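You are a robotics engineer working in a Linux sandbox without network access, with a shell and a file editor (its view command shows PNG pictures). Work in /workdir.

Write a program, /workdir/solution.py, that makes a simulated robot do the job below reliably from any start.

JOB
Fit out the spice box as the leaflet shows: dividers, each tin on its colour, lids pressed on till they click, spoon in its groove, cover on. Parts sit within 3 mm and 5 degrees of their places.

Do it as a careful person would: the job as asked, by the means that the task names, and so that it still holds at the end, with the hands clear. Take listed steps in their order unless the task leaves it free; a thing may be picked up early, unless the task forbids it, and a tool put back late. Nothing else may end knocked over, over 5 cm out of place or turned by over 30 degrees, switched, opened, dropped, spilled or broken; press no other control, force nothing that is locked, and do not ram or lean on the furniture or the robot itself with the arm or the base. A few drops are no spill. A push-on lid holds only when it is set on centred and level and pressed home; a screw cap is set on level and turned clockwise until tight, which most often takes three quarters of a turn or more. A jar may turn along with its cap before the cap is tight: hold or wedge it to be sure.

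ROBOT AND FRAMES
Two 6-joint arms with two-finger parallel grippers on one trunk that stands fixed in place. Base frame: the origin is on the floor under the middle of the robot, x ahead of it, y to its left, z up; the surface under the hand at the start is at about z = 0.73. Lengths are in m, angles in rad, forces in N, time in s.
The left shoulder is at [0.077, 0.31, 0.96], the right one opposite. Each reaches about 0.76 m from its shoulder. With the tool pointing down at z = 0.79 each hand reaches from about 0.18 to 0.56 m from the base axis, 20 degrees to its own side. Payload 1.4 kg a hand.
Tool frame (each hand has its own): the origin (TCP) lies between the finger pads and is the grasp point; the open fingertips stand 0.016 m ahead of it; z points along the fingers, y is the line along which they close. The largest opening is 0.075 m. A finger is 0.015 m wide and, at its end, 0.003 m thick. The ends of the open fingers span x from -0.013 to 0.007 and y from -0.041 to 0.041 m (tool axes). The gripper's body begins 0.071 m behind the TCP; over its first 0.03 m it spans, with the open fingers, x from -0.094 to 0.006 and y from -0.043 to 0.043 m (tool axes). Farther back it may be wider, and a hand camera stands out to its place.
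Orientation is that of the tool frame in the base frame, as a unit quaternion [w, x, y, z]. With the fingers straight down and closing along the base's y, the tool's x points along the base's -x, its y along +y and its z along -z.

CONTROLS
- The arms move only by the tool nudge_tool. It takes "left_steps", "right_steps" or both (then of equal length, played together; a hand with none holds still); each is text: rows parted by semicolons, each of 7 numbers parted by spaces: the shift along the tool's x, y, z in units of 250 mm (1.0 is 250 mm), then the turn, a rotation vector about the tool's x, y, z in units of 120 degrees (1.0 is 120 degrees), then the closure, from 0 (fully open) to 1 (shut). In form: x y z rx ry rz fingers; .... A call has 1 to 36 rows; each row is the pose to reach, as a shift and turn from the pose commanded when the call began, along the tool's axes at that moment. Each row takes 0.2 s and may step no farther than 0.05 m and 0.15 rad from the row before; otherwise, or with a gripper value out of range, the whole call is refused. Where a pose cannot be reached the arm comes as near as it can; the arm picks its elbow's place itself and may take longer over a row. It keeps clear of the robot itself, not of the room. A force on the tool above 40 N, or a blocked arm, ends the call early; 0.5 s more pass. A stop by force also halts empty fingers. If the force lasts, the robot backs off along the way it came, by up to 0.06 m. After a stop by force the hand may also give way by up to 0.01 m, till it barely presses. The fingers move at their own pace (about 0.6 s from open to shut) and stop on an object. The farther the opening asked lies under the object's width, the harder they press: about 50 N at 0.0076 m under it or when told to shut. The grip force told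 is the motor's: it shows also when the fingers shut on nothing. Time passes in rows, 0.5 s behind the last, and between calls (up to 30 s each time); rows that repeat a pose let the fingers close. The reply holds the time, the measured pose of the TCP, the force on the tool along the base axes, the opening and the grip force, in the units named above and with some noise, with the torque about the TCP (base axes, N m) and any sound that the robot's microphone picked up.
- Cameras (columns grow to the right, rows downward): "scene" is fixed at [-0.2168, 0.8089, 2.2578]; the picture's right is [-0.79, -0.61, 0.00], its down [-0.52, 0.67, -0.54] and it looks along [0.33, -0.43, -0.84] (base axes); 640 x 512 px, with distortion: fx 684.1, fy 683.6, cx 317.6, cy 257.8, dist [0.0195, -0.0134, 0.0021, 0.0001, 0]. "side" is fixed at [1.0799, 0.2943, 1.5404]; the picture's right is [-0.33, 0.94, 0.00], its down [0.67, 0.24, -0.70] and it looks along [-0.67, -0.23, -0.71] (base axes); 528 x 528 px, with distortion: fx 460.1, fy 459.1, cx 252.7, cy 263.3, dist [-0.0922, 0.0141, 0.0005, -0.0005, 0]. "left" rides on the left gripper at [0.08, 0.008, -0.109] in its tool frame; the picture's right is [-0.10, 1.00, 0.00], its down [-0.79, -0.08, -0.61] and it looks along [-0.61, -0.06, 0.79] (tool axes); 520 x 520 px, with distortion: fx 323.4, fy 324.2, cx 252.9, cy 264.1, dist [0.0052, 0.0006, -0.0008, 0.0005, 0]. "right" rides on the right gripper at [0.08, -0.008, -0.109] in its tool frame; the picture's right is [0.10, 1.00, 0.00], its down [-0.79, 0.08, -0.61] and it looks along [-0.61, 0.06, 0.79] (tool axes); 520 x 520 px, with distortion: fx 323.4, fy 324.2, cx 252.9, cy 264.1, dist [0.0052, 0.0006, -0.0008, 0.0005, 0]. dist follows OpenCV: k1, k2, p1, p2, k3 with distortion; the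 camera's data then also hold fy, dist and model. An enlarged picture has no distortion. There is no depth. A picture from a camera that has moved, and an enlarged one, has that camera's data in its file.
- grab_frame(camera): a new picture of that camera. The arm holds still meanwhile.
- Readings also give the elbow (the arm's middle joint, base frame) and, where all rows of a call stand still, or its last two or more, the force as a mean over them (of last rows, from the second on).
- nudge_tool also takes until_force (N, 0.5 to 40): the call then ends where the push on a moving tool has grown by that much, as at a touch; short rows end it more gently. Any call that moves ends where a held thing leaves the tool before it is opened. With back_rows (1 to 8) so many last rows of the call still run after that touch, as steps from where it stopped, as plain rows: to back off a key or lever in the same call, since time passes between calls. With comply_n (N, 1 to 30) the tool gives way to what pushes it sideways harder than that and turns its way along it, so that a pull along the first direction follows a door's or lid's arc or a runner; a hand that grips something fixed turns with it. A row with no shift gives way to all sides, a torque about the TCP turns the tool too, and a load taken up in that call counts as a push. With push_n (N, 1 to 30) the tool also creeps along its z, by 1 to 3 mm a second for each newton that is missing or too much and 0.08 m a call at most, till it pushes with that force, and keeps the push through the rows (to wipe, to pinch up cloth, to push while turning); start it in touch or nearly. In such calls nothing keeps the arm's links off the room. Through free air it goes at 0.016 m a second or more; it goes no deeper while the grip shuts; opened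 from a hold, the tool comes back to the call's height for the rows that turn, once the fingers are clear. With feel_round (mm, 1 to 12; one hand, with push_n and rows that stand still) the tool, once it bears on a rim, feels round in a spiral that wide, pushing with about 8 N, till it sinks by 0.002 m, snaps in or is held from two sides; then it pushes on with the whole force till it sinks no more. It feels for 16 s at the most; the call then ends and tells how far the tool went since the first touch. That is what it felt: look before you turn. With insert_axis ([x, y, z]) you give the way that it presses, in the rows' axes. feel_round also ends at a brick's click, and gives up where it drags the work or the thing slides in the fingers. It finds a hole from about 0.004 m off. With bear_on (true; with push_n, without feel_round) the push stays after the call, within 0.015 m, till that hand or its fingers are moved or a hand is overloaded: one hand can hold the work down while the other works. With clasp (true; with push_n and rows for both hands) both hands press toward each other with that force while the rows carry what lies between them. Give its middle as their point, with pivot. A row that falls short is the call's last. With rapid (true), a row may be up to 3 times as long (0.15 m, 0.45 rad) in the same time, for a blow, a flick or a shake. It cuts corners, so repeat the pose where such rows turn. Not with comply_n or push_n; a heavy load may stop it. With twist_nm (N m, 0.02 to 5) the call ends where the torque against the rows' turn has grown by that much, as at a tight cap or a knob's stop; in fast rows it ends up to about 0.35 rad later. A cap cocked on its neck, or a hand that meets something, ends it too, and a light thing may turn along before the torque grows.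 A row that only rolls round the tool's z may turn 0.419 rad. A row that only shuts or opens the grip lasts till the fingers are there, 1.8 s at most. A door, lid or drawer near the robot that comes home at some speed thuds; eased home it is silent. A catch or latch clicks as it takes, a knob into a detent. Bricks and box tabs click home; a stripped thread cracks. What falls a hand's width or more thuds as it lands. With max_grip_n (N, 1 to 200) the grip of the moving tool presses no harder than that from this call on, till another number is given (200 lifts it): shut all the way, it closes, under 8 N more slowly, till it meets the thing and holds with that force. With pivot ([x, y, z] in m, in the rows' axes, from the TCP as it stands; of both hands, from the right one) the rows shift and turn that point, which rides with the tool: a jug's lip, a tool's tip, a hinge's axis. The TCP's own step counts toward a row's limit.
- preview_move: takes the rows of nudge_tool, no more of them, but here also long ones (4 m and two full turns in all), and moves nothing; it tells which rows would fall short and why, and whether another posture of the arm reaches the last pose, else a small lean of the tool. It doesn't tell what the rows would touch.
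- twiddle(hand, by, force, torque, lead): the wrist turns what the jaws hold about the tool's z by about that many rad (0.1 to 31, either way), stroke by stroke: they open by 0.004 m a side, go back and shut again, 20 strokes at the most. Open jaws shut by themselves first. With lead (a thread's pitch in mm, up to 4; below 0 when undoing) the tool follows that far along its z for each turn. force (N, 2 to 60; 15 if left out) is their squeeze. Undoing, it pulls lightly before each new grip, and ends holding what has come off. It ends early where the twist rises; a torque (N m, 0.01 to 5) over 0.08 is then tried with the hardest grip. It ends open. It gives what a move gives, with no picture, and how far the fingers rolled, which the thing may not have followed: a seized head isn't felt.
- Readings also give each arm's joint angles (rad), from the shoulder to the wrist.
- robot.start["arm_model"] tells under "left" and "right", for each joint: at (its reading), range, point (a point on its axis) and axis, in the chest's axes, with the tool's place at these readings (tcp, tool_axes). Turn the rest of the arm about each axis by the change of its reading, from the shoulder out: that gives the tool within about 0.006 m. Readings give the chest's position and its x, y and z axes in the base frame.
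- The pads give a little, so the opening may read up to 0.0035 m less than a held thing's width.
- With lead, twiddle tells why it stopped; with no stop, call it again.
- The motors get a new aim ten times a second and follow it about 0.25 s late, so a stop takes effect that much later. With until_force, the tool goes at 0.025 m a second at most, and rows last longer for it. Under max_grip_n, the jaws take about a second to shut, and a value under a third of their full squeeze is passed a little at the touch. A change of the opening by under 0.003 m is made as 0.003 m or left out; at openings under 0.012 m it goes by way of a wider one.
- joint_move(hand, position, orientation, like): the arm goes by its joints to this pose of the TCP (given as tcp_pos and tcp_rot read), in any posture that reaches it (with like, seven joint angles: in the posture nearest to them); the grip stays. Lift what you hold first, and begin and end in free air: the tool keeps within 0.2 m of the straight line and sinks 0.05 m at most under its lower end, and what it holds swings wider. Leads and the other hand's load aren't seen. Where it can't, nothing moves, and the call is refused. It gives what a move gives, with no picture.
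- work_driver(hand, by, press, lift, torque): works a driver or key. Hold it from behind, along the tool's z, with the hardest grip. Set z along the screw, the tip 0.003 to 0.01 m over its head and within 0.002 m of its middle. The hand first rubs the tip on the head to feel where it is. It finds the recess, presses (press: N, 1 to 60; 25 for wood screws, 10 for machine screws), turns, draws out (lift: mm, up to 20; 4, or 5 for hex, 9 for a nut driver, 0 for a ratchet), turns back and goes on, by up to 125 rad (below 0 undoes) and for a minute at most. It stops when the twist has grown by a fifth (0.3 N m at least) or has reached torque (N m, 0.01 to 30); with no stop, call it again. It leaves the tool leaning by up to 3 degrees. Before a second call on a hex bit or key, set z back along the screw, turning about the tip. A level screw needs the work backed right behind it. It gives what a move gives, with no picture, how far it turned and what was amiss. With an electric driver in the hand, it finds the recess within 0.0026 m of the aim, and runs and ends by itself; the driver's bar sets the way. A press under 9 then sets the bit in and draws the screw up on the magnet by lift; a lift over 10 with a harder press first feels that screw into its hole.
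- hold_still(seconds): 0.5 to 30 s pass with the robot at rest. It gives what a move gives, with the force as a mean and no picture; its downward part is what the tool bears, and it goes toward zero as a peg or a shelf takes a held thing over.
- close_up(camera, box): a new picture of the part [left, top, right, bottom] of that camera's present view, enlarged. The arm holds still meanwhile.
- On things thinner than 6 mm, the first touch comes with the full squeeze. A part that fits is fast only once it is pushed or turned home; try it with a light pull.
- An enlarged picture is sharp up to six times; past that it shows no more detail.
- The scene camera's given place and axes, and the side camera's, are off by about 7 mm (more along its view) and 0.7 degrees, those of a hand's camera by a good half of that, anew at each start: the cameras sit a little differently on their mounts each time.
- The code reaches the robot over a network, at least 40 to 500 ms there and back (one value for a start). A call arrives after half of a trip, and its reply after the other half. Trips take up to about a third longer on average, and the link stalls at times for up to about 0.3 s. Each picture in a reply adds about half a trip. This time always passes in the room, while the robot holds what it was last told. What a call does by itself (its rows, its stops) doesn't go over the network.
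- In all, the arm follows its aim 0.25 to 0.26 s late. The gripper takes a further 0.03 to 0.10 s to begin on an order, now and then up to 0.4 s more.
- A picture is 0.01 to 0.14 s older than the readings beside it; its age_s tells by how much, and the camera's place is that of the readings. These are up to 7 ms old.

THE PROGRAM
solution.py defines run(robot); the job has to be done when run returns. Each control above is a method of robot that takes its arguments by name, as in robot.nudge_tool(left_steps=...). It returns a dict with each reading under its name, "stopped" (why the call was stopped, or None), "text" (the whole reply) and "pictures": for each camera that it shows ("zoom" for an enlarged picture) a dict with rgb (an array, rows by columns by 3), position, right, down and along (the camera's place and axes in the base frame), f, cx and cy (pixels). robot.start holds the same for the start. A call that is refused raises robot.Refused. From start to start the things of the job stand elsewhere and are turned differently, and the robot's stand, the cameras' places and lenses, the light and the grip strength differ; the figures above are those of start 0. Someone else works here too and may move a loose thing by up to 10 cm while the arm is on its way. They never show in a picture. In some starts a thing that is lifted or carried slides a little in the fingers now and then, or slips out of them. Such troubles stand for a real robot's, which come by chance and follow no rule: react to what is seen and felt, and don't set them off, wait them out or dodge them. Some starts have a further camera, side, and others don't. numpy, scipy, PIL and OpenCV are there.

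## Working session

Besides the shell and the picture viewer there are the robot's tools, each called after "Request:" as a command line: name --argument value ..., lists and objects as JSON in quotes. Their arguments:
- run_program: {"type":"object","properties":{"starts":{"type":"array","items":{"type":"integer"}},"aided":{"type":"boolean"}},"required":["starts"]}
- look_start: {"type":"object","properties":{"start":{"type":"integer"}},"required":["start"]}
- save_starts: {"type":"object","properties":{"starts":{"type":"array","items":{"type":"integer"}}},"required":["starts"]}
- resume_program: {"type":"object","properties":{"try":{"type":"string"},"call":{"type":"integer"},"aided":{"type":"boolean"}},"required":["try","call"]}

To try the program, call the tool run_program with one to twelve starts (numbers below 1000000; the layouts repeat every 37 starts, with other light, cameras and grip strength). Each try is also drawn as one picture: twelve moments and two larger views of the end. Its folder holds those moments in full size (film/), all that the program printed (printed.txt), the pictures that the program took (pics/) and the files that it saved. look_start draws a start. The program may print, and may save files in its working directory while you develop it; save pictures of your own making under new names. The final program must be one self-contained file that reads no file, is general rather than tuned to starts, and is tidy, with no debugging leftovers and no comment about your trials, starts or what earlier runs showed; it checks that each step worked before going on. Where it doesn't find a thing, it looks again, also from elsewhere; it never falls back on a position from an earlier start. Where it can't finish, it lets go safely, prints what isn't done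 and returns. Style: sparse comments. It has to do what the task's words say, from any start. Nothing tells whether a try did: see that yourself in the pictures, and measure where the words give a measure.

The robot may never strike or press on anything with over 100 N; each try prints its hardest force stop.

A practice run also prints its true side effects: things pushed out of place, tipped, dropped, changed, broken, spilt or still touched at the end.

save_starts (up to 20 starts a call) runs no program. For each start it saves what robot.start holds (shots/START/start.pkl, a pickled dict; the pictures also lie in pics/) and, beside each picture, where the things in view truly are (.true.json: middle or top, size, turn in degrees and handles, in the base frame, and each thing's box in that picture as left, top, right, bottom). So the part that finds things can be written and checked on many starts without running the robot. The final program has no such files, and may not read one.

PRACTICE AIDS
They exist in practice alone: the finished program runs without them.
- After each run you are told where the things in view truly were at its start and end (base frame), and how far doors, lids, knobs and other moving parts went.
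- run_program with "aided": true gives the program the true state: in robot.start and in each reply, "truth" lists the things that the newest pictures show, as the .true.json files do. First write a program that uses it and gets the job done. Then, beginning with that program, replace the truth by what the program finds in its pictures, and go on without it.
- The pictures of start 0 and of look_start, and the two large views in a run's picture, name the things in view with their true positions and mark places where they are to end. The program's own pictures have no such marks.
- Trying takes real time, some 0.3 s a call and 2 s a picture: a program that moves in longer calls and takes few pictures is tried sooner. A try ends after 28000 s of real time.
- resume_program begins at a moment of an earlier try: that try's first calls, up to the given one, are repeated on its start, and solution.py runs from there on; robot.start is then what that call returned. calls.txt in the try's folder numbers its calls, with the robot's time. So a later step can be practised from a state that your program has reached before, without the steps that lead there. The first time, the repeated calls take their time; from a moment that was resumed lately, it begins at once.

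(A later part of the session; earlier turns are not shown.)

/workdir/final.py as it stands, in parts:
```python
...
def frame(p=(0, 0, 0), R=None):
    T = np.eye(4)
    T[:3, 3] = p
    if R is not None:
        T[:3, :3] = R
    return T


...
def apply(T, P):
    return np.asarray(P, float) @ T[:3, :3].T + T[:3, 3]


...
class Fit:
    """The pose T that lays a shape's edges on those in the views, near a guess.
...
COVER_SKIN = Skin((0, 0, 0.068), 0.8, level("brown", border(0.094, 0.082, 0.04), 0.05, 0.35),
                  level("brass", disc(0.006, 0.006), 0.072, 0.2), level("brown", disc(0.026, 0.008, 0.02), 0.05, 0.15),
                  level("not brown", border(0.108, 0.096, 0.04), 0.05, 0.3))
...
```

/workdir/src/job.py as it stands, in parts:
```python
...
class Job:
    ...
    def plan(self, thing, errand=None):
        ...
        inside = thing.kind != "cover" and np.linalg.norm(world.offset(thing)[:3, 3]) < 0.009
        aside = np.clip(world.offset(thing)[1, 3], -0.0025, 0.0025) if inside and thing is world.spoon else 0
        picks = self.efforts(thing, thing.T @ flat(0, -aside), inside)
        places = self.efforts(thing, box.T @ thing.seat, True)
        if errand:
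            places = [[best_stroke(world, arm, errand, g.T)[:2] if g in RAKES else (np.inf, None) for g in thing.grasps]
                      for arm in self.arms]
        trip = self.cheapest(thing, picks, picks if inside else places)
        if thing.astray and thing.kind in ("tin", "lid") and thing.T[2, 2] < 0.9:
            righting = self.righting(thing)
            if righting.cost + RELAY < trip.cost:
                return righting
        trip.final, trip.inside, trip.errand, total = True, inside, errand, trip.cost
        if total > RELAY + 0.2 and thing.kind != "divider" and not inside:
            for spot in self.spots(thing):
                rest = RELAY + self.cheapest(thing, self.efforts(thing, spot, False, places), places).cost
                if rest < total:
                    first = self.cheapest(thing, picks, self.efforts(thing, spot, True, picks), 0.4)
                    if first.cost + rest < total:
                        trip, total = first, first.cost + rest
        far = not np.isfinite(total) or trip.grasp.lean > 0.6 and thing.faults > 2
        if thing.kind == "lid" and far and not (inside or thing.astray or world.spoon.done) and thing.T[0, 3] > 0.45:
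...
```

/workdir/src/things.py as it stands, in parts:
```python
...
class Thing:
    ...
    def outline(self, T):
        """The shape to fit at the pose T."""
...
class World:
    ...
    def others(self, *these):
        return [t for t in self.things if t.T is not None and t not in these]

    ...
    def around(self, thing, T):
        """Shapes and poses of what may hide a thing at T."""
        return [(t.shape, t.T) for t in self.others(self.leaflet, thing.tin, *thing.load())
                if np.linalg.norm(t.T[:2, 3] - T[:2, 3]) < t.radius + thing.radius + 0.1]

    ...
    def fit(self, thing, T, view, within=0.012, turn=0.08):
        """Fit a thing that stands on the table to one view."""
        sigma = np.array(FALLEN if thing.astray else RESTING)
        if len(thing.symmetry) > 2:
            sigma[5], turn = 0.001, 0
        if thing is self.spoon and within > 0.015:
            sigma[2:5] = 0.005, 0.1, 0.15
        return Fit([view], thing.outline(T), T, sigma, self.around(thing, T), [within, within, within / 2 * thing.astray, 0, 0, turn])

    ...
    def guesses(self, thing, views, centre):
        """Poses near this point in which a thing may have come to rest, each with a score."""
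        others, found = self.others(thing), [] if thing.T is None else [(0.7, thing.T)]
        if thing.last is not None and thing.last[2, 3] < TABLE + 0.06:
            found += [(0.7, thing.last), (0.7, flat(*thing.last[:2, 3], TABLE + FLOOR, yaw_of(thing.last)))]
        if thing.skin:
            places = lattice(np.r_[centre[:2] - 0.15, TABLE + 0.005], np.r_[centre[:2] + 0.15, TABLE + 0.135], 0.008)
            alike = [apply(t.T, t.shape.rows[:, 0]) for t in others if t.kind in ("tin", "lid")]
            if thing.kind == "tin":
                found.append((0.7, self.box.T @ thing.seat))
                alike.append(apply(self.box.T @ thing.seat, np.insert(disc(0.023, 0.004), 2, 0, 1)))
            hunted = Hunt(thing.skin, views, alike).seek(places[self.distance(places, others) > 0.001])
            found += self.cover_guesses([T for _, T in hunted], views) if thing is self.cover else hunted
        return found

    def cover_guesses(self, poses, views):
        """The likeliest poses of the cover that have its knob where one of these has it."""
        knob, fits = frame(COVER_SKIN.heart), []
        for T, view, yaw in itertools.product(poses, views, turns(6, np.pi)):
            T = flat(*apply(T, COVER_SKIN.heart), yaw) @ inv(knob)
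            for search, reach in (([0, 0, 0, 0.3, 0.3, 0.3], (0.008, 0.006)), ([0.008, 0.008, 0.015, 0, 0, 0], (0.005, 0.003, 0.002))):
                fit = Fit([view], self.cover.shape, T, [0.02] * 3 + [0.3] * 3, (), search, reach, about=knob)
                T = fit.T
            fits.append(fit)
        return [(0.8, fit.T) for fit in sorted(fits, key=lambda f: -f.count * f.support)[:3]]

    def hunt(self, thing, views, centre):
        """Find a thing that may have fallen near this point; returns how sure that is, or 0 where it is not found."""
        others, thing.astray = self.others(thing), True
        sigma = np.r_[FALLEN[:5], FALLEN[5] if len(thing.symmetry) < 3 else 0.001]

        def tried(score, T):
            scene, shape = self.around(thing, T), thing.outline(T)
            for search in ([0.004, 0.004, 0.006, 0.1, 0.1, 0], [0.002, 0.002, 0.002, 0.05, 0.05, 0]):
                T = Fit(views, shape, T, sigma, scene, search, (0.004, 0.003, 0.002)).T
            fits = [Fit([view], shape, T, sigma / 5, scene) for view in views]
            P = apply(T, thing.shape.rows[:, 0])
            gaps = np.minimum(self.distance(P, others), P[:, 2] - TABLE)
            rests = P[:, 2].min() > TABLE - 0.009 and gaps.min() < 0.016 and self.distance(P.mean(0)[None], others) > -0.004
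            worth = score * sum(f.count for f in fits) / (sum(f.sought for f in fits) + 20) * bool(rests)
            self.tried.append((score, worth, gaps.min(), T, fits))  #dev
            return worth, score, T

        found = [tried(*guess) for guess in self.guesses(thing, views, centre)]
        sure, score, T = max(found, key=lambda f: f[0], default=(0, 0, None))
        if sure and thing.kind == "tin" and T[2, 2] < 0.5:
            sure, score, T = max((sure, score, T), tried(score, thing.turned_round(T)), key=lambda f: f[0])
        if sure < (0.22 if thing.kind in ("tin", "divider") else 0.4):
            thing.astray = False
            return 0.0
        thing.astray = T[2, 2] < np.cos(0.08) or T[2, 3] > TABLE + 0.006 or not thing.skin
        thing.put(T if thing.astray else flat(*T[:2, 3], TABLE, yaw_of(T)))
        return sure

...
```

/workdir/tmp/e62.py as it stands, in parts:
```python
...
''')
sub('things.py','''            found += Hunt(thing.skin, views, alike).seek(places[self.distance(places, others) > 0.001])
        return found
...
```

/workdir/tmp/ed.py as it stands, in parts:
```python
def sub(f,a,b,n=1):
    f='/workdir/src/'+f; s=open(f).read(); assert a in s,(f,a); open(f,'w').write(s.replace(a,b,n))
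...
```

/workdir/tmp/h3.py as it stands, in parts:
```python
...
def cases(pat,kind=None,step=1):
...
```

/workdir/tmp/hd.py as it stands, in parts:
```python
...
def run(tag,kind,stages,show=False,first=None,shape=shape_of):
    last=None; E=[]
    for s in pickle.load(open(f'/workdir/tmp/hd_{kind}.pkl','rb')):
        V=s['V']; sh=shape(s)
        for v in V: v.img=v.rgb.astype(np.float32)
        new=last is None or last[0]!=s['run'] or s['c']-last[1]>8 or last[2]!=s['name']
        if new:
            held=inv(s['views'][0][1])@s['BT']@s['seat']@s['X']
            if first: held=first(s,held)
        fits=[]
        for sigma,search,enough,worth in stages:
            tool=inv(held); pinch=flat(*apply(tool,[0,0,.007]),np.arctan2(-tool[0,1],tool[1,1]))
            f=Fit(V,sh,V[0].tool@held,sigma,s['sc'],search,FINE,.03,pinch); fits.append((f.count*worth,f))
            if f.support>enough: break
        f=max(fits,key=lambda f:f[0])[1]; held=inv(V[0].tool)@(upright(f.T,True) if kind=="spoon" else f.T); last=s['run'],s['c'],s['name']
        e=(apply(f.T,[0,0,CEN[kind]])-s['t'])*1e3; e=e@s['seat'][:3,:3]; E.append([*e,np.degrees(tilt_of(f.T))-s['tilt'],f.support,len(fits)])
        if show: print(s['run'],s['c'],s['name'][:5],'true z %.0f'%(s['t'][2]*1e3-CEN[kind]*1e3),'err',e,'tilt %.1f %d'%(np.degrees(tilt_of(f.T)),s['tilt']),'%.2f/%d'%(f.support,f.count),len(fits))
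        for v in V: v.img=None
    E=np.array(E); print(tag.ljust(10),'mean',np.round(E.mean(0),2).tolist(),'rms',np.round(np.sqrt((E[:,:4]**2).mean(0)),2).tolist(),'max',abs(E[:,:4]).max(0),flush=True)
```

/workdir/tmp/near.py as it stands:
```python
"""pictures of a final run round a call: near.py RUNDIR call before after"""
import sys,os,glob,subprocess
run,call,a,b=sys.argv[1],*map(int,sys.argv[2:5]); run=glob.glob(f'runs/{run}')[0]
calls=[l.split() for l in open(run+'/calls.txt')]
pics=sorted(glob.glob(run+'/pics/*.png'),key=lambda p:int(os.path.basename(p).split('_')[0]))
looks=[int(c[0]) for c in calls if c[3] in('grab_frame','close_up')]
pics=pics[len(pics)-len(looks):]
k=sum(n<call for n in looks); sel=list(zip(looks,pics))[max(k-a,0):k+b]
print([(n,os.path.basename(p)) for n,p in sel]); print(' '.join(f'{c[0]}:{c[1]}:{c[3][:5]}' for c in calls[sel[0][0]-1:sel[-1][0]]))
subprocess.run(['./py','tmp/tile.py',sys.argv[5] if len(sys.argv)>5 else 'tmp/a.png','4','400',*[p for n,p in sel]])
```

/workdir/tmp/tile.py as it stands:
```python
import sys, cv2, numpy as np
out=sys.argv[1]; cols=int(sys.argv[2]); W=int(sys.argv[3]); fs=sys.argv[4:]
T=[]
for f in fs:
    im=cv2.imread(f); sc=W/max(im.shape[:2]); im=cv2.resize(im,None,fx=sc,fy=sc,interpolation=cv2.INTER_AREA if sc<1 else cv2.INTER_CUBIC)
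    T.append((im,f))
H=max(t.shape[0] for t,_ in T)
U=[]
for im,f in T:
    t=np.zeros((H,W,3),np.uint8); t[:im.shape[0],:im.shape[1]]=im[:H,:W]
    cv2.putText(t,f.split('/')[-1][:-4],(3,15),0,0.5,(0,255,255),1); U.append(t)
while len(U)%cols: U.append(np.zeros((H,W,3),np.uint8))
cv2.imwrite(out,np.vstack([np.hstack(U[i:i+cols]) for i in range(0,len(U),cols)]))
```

Request:
resume_program --try "058_start61" --call 787 --aided true

```text
start 61: the program ran to its end; ended at 2138 s after 166 calls; force stops 0; side effects: none; picture: runs/060_start61/film.png
truly, at the start (base frame, m): spice box middle [0.46, 0.073, 0.749], turned -84.0 degrees; long divider middle [0.31, 0.327, 0.749], turned -88.0 degrees; short divider middle [0.276, 0.326, 0.749], turned -88.0 degrees; short divider middle [0.242, 0.325, 0.749], turned -88.0 degrees; cardamom tin middle [0.307, -0.057, 0.751], turned 89.0 degrees; ginger tin middle [0.229, -0.006, 0.751], turned 126.0 degrees; cinnamon tin middle [0.29, -0.332, 0.751], turned 70.0 degrees; cloves tin middle [0.659, -0.15, 0.751], turned 30.0 degrees; pepper tin middle [0.266, -0.204, 0.751], turned -47.0 degrees; fennel tin middle [0.409, -0.385, 0.751], turned -170.0 degrees; steel spice spoon middle [0.271, 0.18, 0.733], turned -141.0 degrees; spice box cover middle [0.477, 0.315, 0.768], turned 98.0 degrees; tin lid middle [0.434, -0.182, 0.742], turned 163.0 degrees; tin lid middle [0.378, -0.095, 0.742], turned 154.0 degrees; tin lid middle [0.351, -0.255, 0.742], turned 13.0 degrees; tin lid middle [0.49, -0.092, 0.742], turned 129.0 degrees
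truly, at the end (base frame, m): spice box middle [0.46, 0.073, 0.749], turned -84.0 degrees; long divider middle [0.478, 0.075, 0.753], turned 95.0 degrees; short divider middle [0.481, 0.045, 0.753], turned -174.0 degrees; short divider middle [0.475, 0.105, 0.753], turned -174.0 degrees; cardamom tin middle [0.502, 0.137, 0.761], turned 110.0 degrees; ginger tin middle [0.509, 0.078, 0.761], turned 176.0 degrees; cinnamon tin middle [0.514, 0.018, 0.761], turned -170.0 degrees; cloves tin middle [0.444, 0.133, 0.761], turned 63.0 degrees; pepper tin middle [0.447, 0.074, 0.761], turned -72.0 degrees; fennel tin middle [0.458, 0.014, 0.771], turned -96.0 degrees; steel spice spoon middle [0.4, 0.067, 0.763], turned -84.0 degrees; spice box cover middle [0.479, 0.319, 0.768], turned -82.0 degrees; tin lid middle [0.514, 0.018, 0.787], turned -172.0 degrees; tin lid middle [0.502, 0.137, 0.787], turned 174.0 degrees; tin lid middle [0.456, 0.031, 0.791], turned 169.0 degrees; tin lid middle [0.509, 0.078, 0.787], turned 150.0 degrees
restored, off by 0.0002
l11@817 STOPPED the lid of the blue tin could not be put in its place
left: ['lid of the blue tin', 'lid of the black tin', 'cover']
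```

```bash
cd /workdir && grep -v "^  obs\|  feel\|  push" runs/060*/notes.txt | cut -c1-160 | sed -n 8,50p; ./py tmp/near.py 060_start61 30 0 8 | head -1
```

```text
  rests 0.3 -0.2 0.2 -0.0 0.3 0.1 | 0.95/181 | 0.60/384 -0.1 -0.2 0.1 -0.0 0.0 -0.0 0.65/166 -0.3 0.1 0.7 0.0 -0.0 0.0 c 816
   self/others 0.91/174:0.3,0.1 0.88/158:0.3,1.4 0.85/81:1.5,-0.0 0.16/31:-0.3,-1.6 0.82/75:-1.2,1.3
   guess 0.70 0.14 gap 1 [455.1  12.3  44.4] tilt 9 0.18/18 0.25/25
   guess 0.70 0.00 gap -14 [457.8   8.6  14.7] tilt 4 0.18/14 0.27/21
   guess 0.68 0.00 gap 80 [582.2 143.2 133.1] tilt 39 0.25/13 0.03/1
   guess 0.66 0.00 gap 71 [601.3 142.5 124.1] tilt 38 0.32/16 0.15/9
   guess 0.65 0.00 gap 80 [567.6 144.3 140.2] tilt 39 0.25/14 0.06/1
   guess 0.62 0.00 gap 89 [574.6 149.3 131. ] tilt 20 0.25/13 0.24/4
   guess 0.61 0.00 gap 62 [564.6 157.3 116.7] tilt 44 0.08/3 0.07/2
   guess 0.61 0.00 gap 85 [579.8 149.4 132.5] tilt 22 0.16/8 0.90/18
 find lid of the blue tin 0 2 0.00 0.00 False c 822
   guess 0.70 0.00 gap 3 [456.6   8.9  45. ] tilt 0 0.00/0 0.00/0
   guess 0.70 0.00 gap -15 [456.6   8.9  10. ] tilt 0 0.00/0 0.00/0
   guess 0.55 0.00 gap 75 [221.7 361.1  93.3] tilt 36 0.29/13 0.33/8
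   guess 0.55 0.00 gap 92 [230.  336.8 117.1] tilt 52 0.50/8 0.20/8
   guess 0.55 0.00 gap 77 [218.8 323.2 104.8] tilt 52 0.00/0 0.25/9
   guess 0.52 0.00 gap 63 [199.8 289.4  68.7] tilt 1 0.00/0 0.38/3
   guess 0.52 0.00 gap 117 [203.7 315.8 122.1] tilt 1 0.00/0 0.33/1
   guess 0.52 0.00 gap 52 [198.5 282.6  57.1] tilt 1 0.00/0 0.38/3
 find lid of the blue tin 1 4 0.00 0.00 False c 826
   guess 0.70 0.32 gap 8 [551.4 -84.6   1.2] tilt 4 0.00/0 0.74/23
   guess 0.70 0.32 gap -2 [465.   12.7  41. ] tilt 11 0.00/0 0.58/45
   guess 0.70 0.00 gap -15 [456.6   8.9  10. ] tilt 0 0.00/0 0.00/0
   guess 0.68 0.00 gap 37 [582.8 252.7  90.5] tilt 36 0.21/9 0.63/24
   guess 0.61 0.00 gap 60 [564.6 289.9 119.3] tilt 40 0.15/14 0.57/16
   guess 0.60 0.00 gap 56 [556.5 297.5 112.2] tilt 35 0.23/22 0.49/19
   guess 0.57 0.00 gap 77 [532.5 302.3 133.7] tilt 33 0.28/26 0.43/26
   guess 0.57 0.00 gap 58 [563.2 267.3 108.2] tilt 22 0.25/12 0.32/15
   guess 0.55 0.00 gap 61 [544.2 292.2 118.6] tilt 37 0.34/26 0.43/25
 find lid of the blue tin 2 6 0.32 0.32 False c 830
lid of the blue tin right final cost 0.71 lean 20 bend 0.82 1.05 t 1777.7 call 830
 seen 0.03/3 7.8 1.9 0.0 -0.0 0.0 0.0 z 0.3 c 833
TROUBLE the lid of the blue tin is not where it was c 833
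   guess 0.70 0.03 gap 10 [554.  -82.1   2.5] tilt 2 0.00/0 0.10/10
   guess 0.70 0.00 gap 17 [549.5 -81.7   9.2] tilt 1 0.00/0 0.12/12
   guess 0.58 0.00 gap 40 [618.5 -50.  124. ] tilt 1 0.14/5 0.37/13
   guess 0.57 0.00 gap 45 [595.8  71.4  98.4] tilt 83 0.43/13 0.23/22
   guess 0.57 0.08 gap -12 [663.6 -56.8  85.3] tilt 54 0.17/16 0.00/0
   guess 0.55 0.00 gap 31 [628.4 -49.3 120.9] tilt 6 0.02/1 0.44/16
   guess 0.53 0.00 gap 85 [553.6 -34.4 126.1] tilt 29 0.62/18 0.10/9
   guess 0.52 0.00 gap 64 [ 645.6 -143.9  139.5] tilt 63 0.04/4 0.21/9
 find lid of the blue tin 0 2 0.00 0.00 False c 838
   guess 0.70 0.00 gap 9 [551.9 -84.5   0.2] tilt 0 0.00/0 0.00/0
[(30, '890_left.png'), (32, '892_left.png'), (34, '895_right.png'), (36, '898_right.png'), (38, '900_right.png'), (40, '904_left.png'), (43, '906_left.png'), (45, '908_left.png')]
```

View /workdir/tmp/a.png

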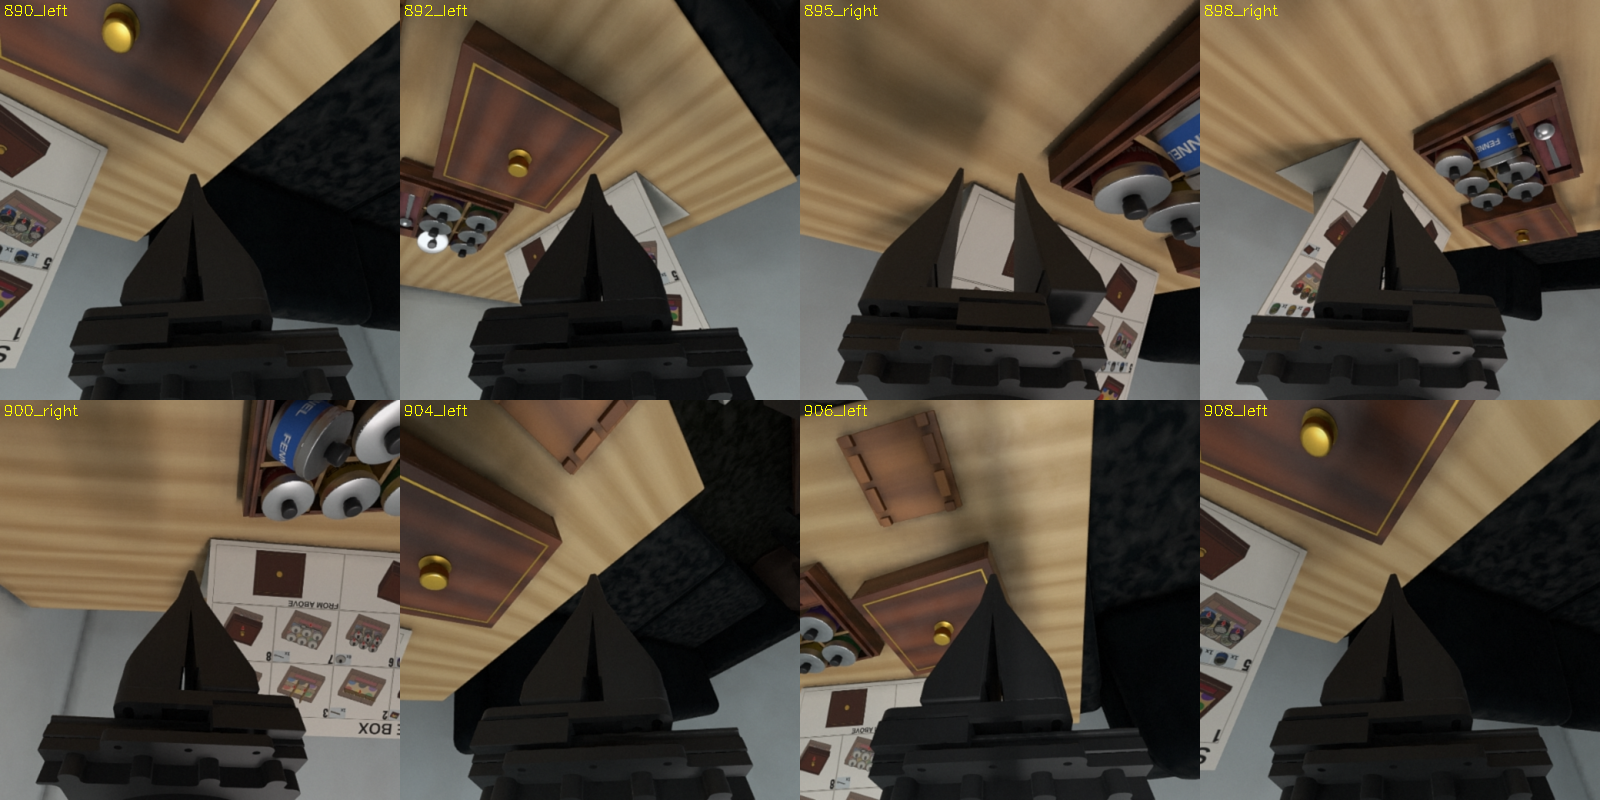

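```bash
cd /workdir && cat > tmp/e64.py <<'E'
import sys; sys.path.insert(0,'/workdir/tmp')
from ed import *
sub('things.py','''others, found = self.others(thing), []''','''others, found = self.others(thing, thing.fast and thing.tin), []''')
sub('things.py','''others, thing.astray = self.others(thing), True''','''others, thing.astray = self.others(thing, thing.fast and thing.tin), True''')
E
./py tmp/e64.py; cat > tmp/h7.py <<'E'
from tmp.h3 import *
for d,c,W,th,V,centre,tr in cases('060*','lid'):
    if np.linalg.norm(centre[:2]-[.456,.02])>.13: continue
    th.fast=True; th.tin=W.tins[5]; print(th.tin.name,th.tin.T[:3,3]*1e3,end=' '); W.tried=[]; th.last=None; sure=W.hunt(th,V,centre); b=max(W.tried,key=lambda x:x[1])
    print(c,'%.2f'%sure,'%.2f %.2f'%b[:2],apply(b[3],[0,0,.0117])*1e3,'tilt %.0f'%np.degrees(np.arccos(b[3][2,2])))
E
./py tmp/h7.py
```

```text
purple tin [447.4 129.4 740. ] 822 0.00 0.68 0.00 [580.8 150.4 872.2] tilt 39
```

```bash
cd /workdir && sed -i 's/th.tin=W.tins\[5\]/th.tin=[t for t in W.tins if t.colour=="blue"][0]/; s/>.13: continue/>.17: continue/' tmp/h7.py; ./py tmp/h7.py; ./py tmp/near.py 060_start61 25 0 4 | head -1
```

```text
blue tin [456.6   8.9 740. ] 822 0.64 0.87 0.64 [462.7  28.4 791.7] tilt 40
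blue tin [456.6   8.9 740. ] 838 0.00 0.57 0.08 [668.1 -65.1 822.2] tilt 54
blue tin [456.6   8.9 740. ] 855 0.00 0.50 0.11 [649.6 108.7 836.6] tilt 27
blue tin [456.6   8.9 740. ] 864 0.00 0.68 0.00 [550.1 -63.1 883.6] tilt 18
blue tin [456.6   8.9 740. ] 877 0.00 0.59 0.04 [661.3 -72.2 824.1] tilt 44
blue tin [456.6   8.9 740. ] 894 0.00 0.57 0.00 [607.5 127.4 877.5] tilt 42
blue tin [456.6   8.9 740. ] 903 0.00 0.57 0.00 [566.3  31.  860.7] tilt 56
blue tin [456.6   8.9 740. ] 917 0.00 0.57 0.06 [671.4 -67.3 825.7] tilt 57
blue tin [456.6   8.9 740. ] 934 0.00 0.52 0.12 [417.1  33.6 775.6] tilt 13
blue tin [456.6   8.9 740. ] 943 0.00 0.53 0.17 [652.5  -6.6 843.6] tilt 21
[(26, '886_left.png'), (28, '888_left.png'), (30, '890_left.png'), (32, '892_left.png')]
```

View /workdir/tmp/a.png

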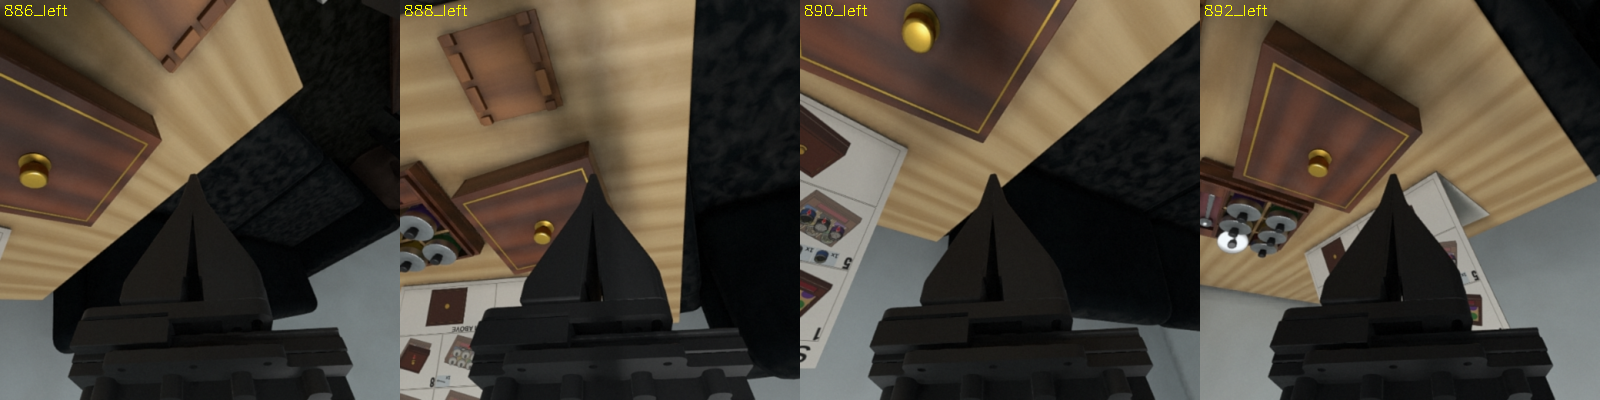

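```bash
cd /workdir && cat > tmp/e65.py <<'E'
import sys; sys.path.insert(0,'/workdir/tmp')
from ed import *
sub('job.py','''("tin", "lid") and thing.T[2, 2] < 0.9:''','''("tin", "lid") and thing.T[2, 2] < 0.9 and not thing.fast:''')
sub('job.py','''thing.kind != "divider" and not inside:''','''thing.kind != "divider" and not (inside or thing.fast):''')
E
./py tmp/e65.py
```

```text
(no output)
```

Request:
resume_program --try "058_start61" --call 787 --aided true

```text
start 61: the program ran to its end; ended at 1921 s after 144 calls; force stops 0; side effects: none; picture: runs/061_start61/film.png
truly, at the start (base frame, m): spice box middle [0.46, 0.073, 0.749], turned -84.0 degrees; long divider middle [0.31, 0.327, 0.749], turned -88.0 degrees; short divider middle [0.276, 0.326, 0.749], turned -88.0 degrees; short divider middle [0.242, 0.325, 0.749], turned -88.0 degrees; cardamom tin middle [0.307, -0.057, 0.751], turned 89.0 degrees; ginger tin middle [0.229, -0.006, 0.751], turned 126.0 degrees; cinnamon tin middle [0.29, -0.332, 0.751], turned 70.0 degrees; cloves tin middle [0.659, -0.15, 0.751], turned 30.0 degrees; pepper tin middle [0.266, -0.204, 0.751], turned -47.0 degrees; fennel tin middle [0.409, -0.385, 0.751], turned -170.0 degrees; steel spice spoon middle [0.271, 0.18, 0.733], turned -141.0 degrees; spice box cover middle [0.477, 0.315, 0.768], turned 98.0 degrees; tin lid middle [0.434, -0.182, 0.742], turned 163.0 degrees; tin lid middle [0.378, -0.095, 0.742], turned 154.0 degrees; tin lid middle [0.351, -0.255, 0.742], turned 13.0 degrees; tin lid middle [0.49, -0.092, 0.742], turned 129.0 degrees
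truly, at the end (base frame, m): spice box middle [0.46, 0.073, 0.749], turned -84.0 degrees; long divider middle [0.478, 0.075, 0.753], turned 96.0 degrees; short divider middle [0.481, 0.045, 0.753], turned -175.0 degrees; short divider middle [0.475, 0.105, 0.753], turned -174.0 degrees; cardamom tin middle [0.502, 0.137, 0.761], turned 110.0 degrees; ginger tin middle [0.509, 0.078, 0.761], turned 176.0 degrees; cinnamon tin middle [0.513, 0.017, 0.761], turned -171.0 degrees; cloves tin middle [0.442, 0.131, 0.761], turned 64.0 degrees; pepper tin middle [0.449, 0.072, 0.761], turned -72.0 degrees; fennel tin middle [0.455, 0.012, 0.761], turned 63.0 degrees; steel spice spoon middle [0.4, 0.067, 0.763], turned -84.0 degrees; spice box cover middle [0.459, 0.073, 0.798], turned -84.0 degrees; tin lid middle [0.513, 0.017, 0.787], turned -173.0 degrees; tin lid middle [0.502, 0.137, 0.787], turned 174.0 degrees; tin lid middle [0.455, 0.012, 0.787], turned -39.0 degrees; tin lid middle [0.509, 0.078, 0.787], turned 150.0 degrees
restored, off by 0.0002
l11@830 l9@860 l13@886 l14@904 c16@929 left: []
```

```bash
cd /workdir && cat > tmp/e66.py <<'E'
import sys; sys.path.insert(0,'/workdir/tmp')
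from ed import *
sub('things.py','''        knob, fits = frame(COVER_SKIN.heart), []
''','''        knob, fits = frame(COVER_SKIN.heart), []
        stages = ([0, 0, 0, 0.3, 0.3, 0.3], (0.008, 0.006)), ([0.008, 0.008, 0.015, 0, 0, 0], (0.005, 0.003, 0.002))
''')
sub('things.py','''in (([0, 0, 0, 0.3, 0.3, 0.3], (0.008, 0.006)), ([0.008, 0.008, 0.015, 0, 0, 0], (0.005, 0.003, 0.002))):''','in stages:')
sub('things.py','''        return Fit([view], thing.outline(T), T, sigma, self.around(thing, T), [within, within, within / 2 * thing.astray, 0, 0, turn])''','''        search = [within, within, within / 2 * thing.astray, 0, 0, turn]
        return Fit([view], thing.outline(T), T, sigma, self.around(thing, T), search)''')
E
./py tmp/e66.py; cp -r src src_v9; ./py build.py && cp final.py solution.py && cp final.py tmp/final_v3.py; awk 'length>125' final.py | wc -l; diff tmp/final_v2.py final.py | grep '^>' | wc -l
```

```text
2627 lines; longest 129
4
62
```

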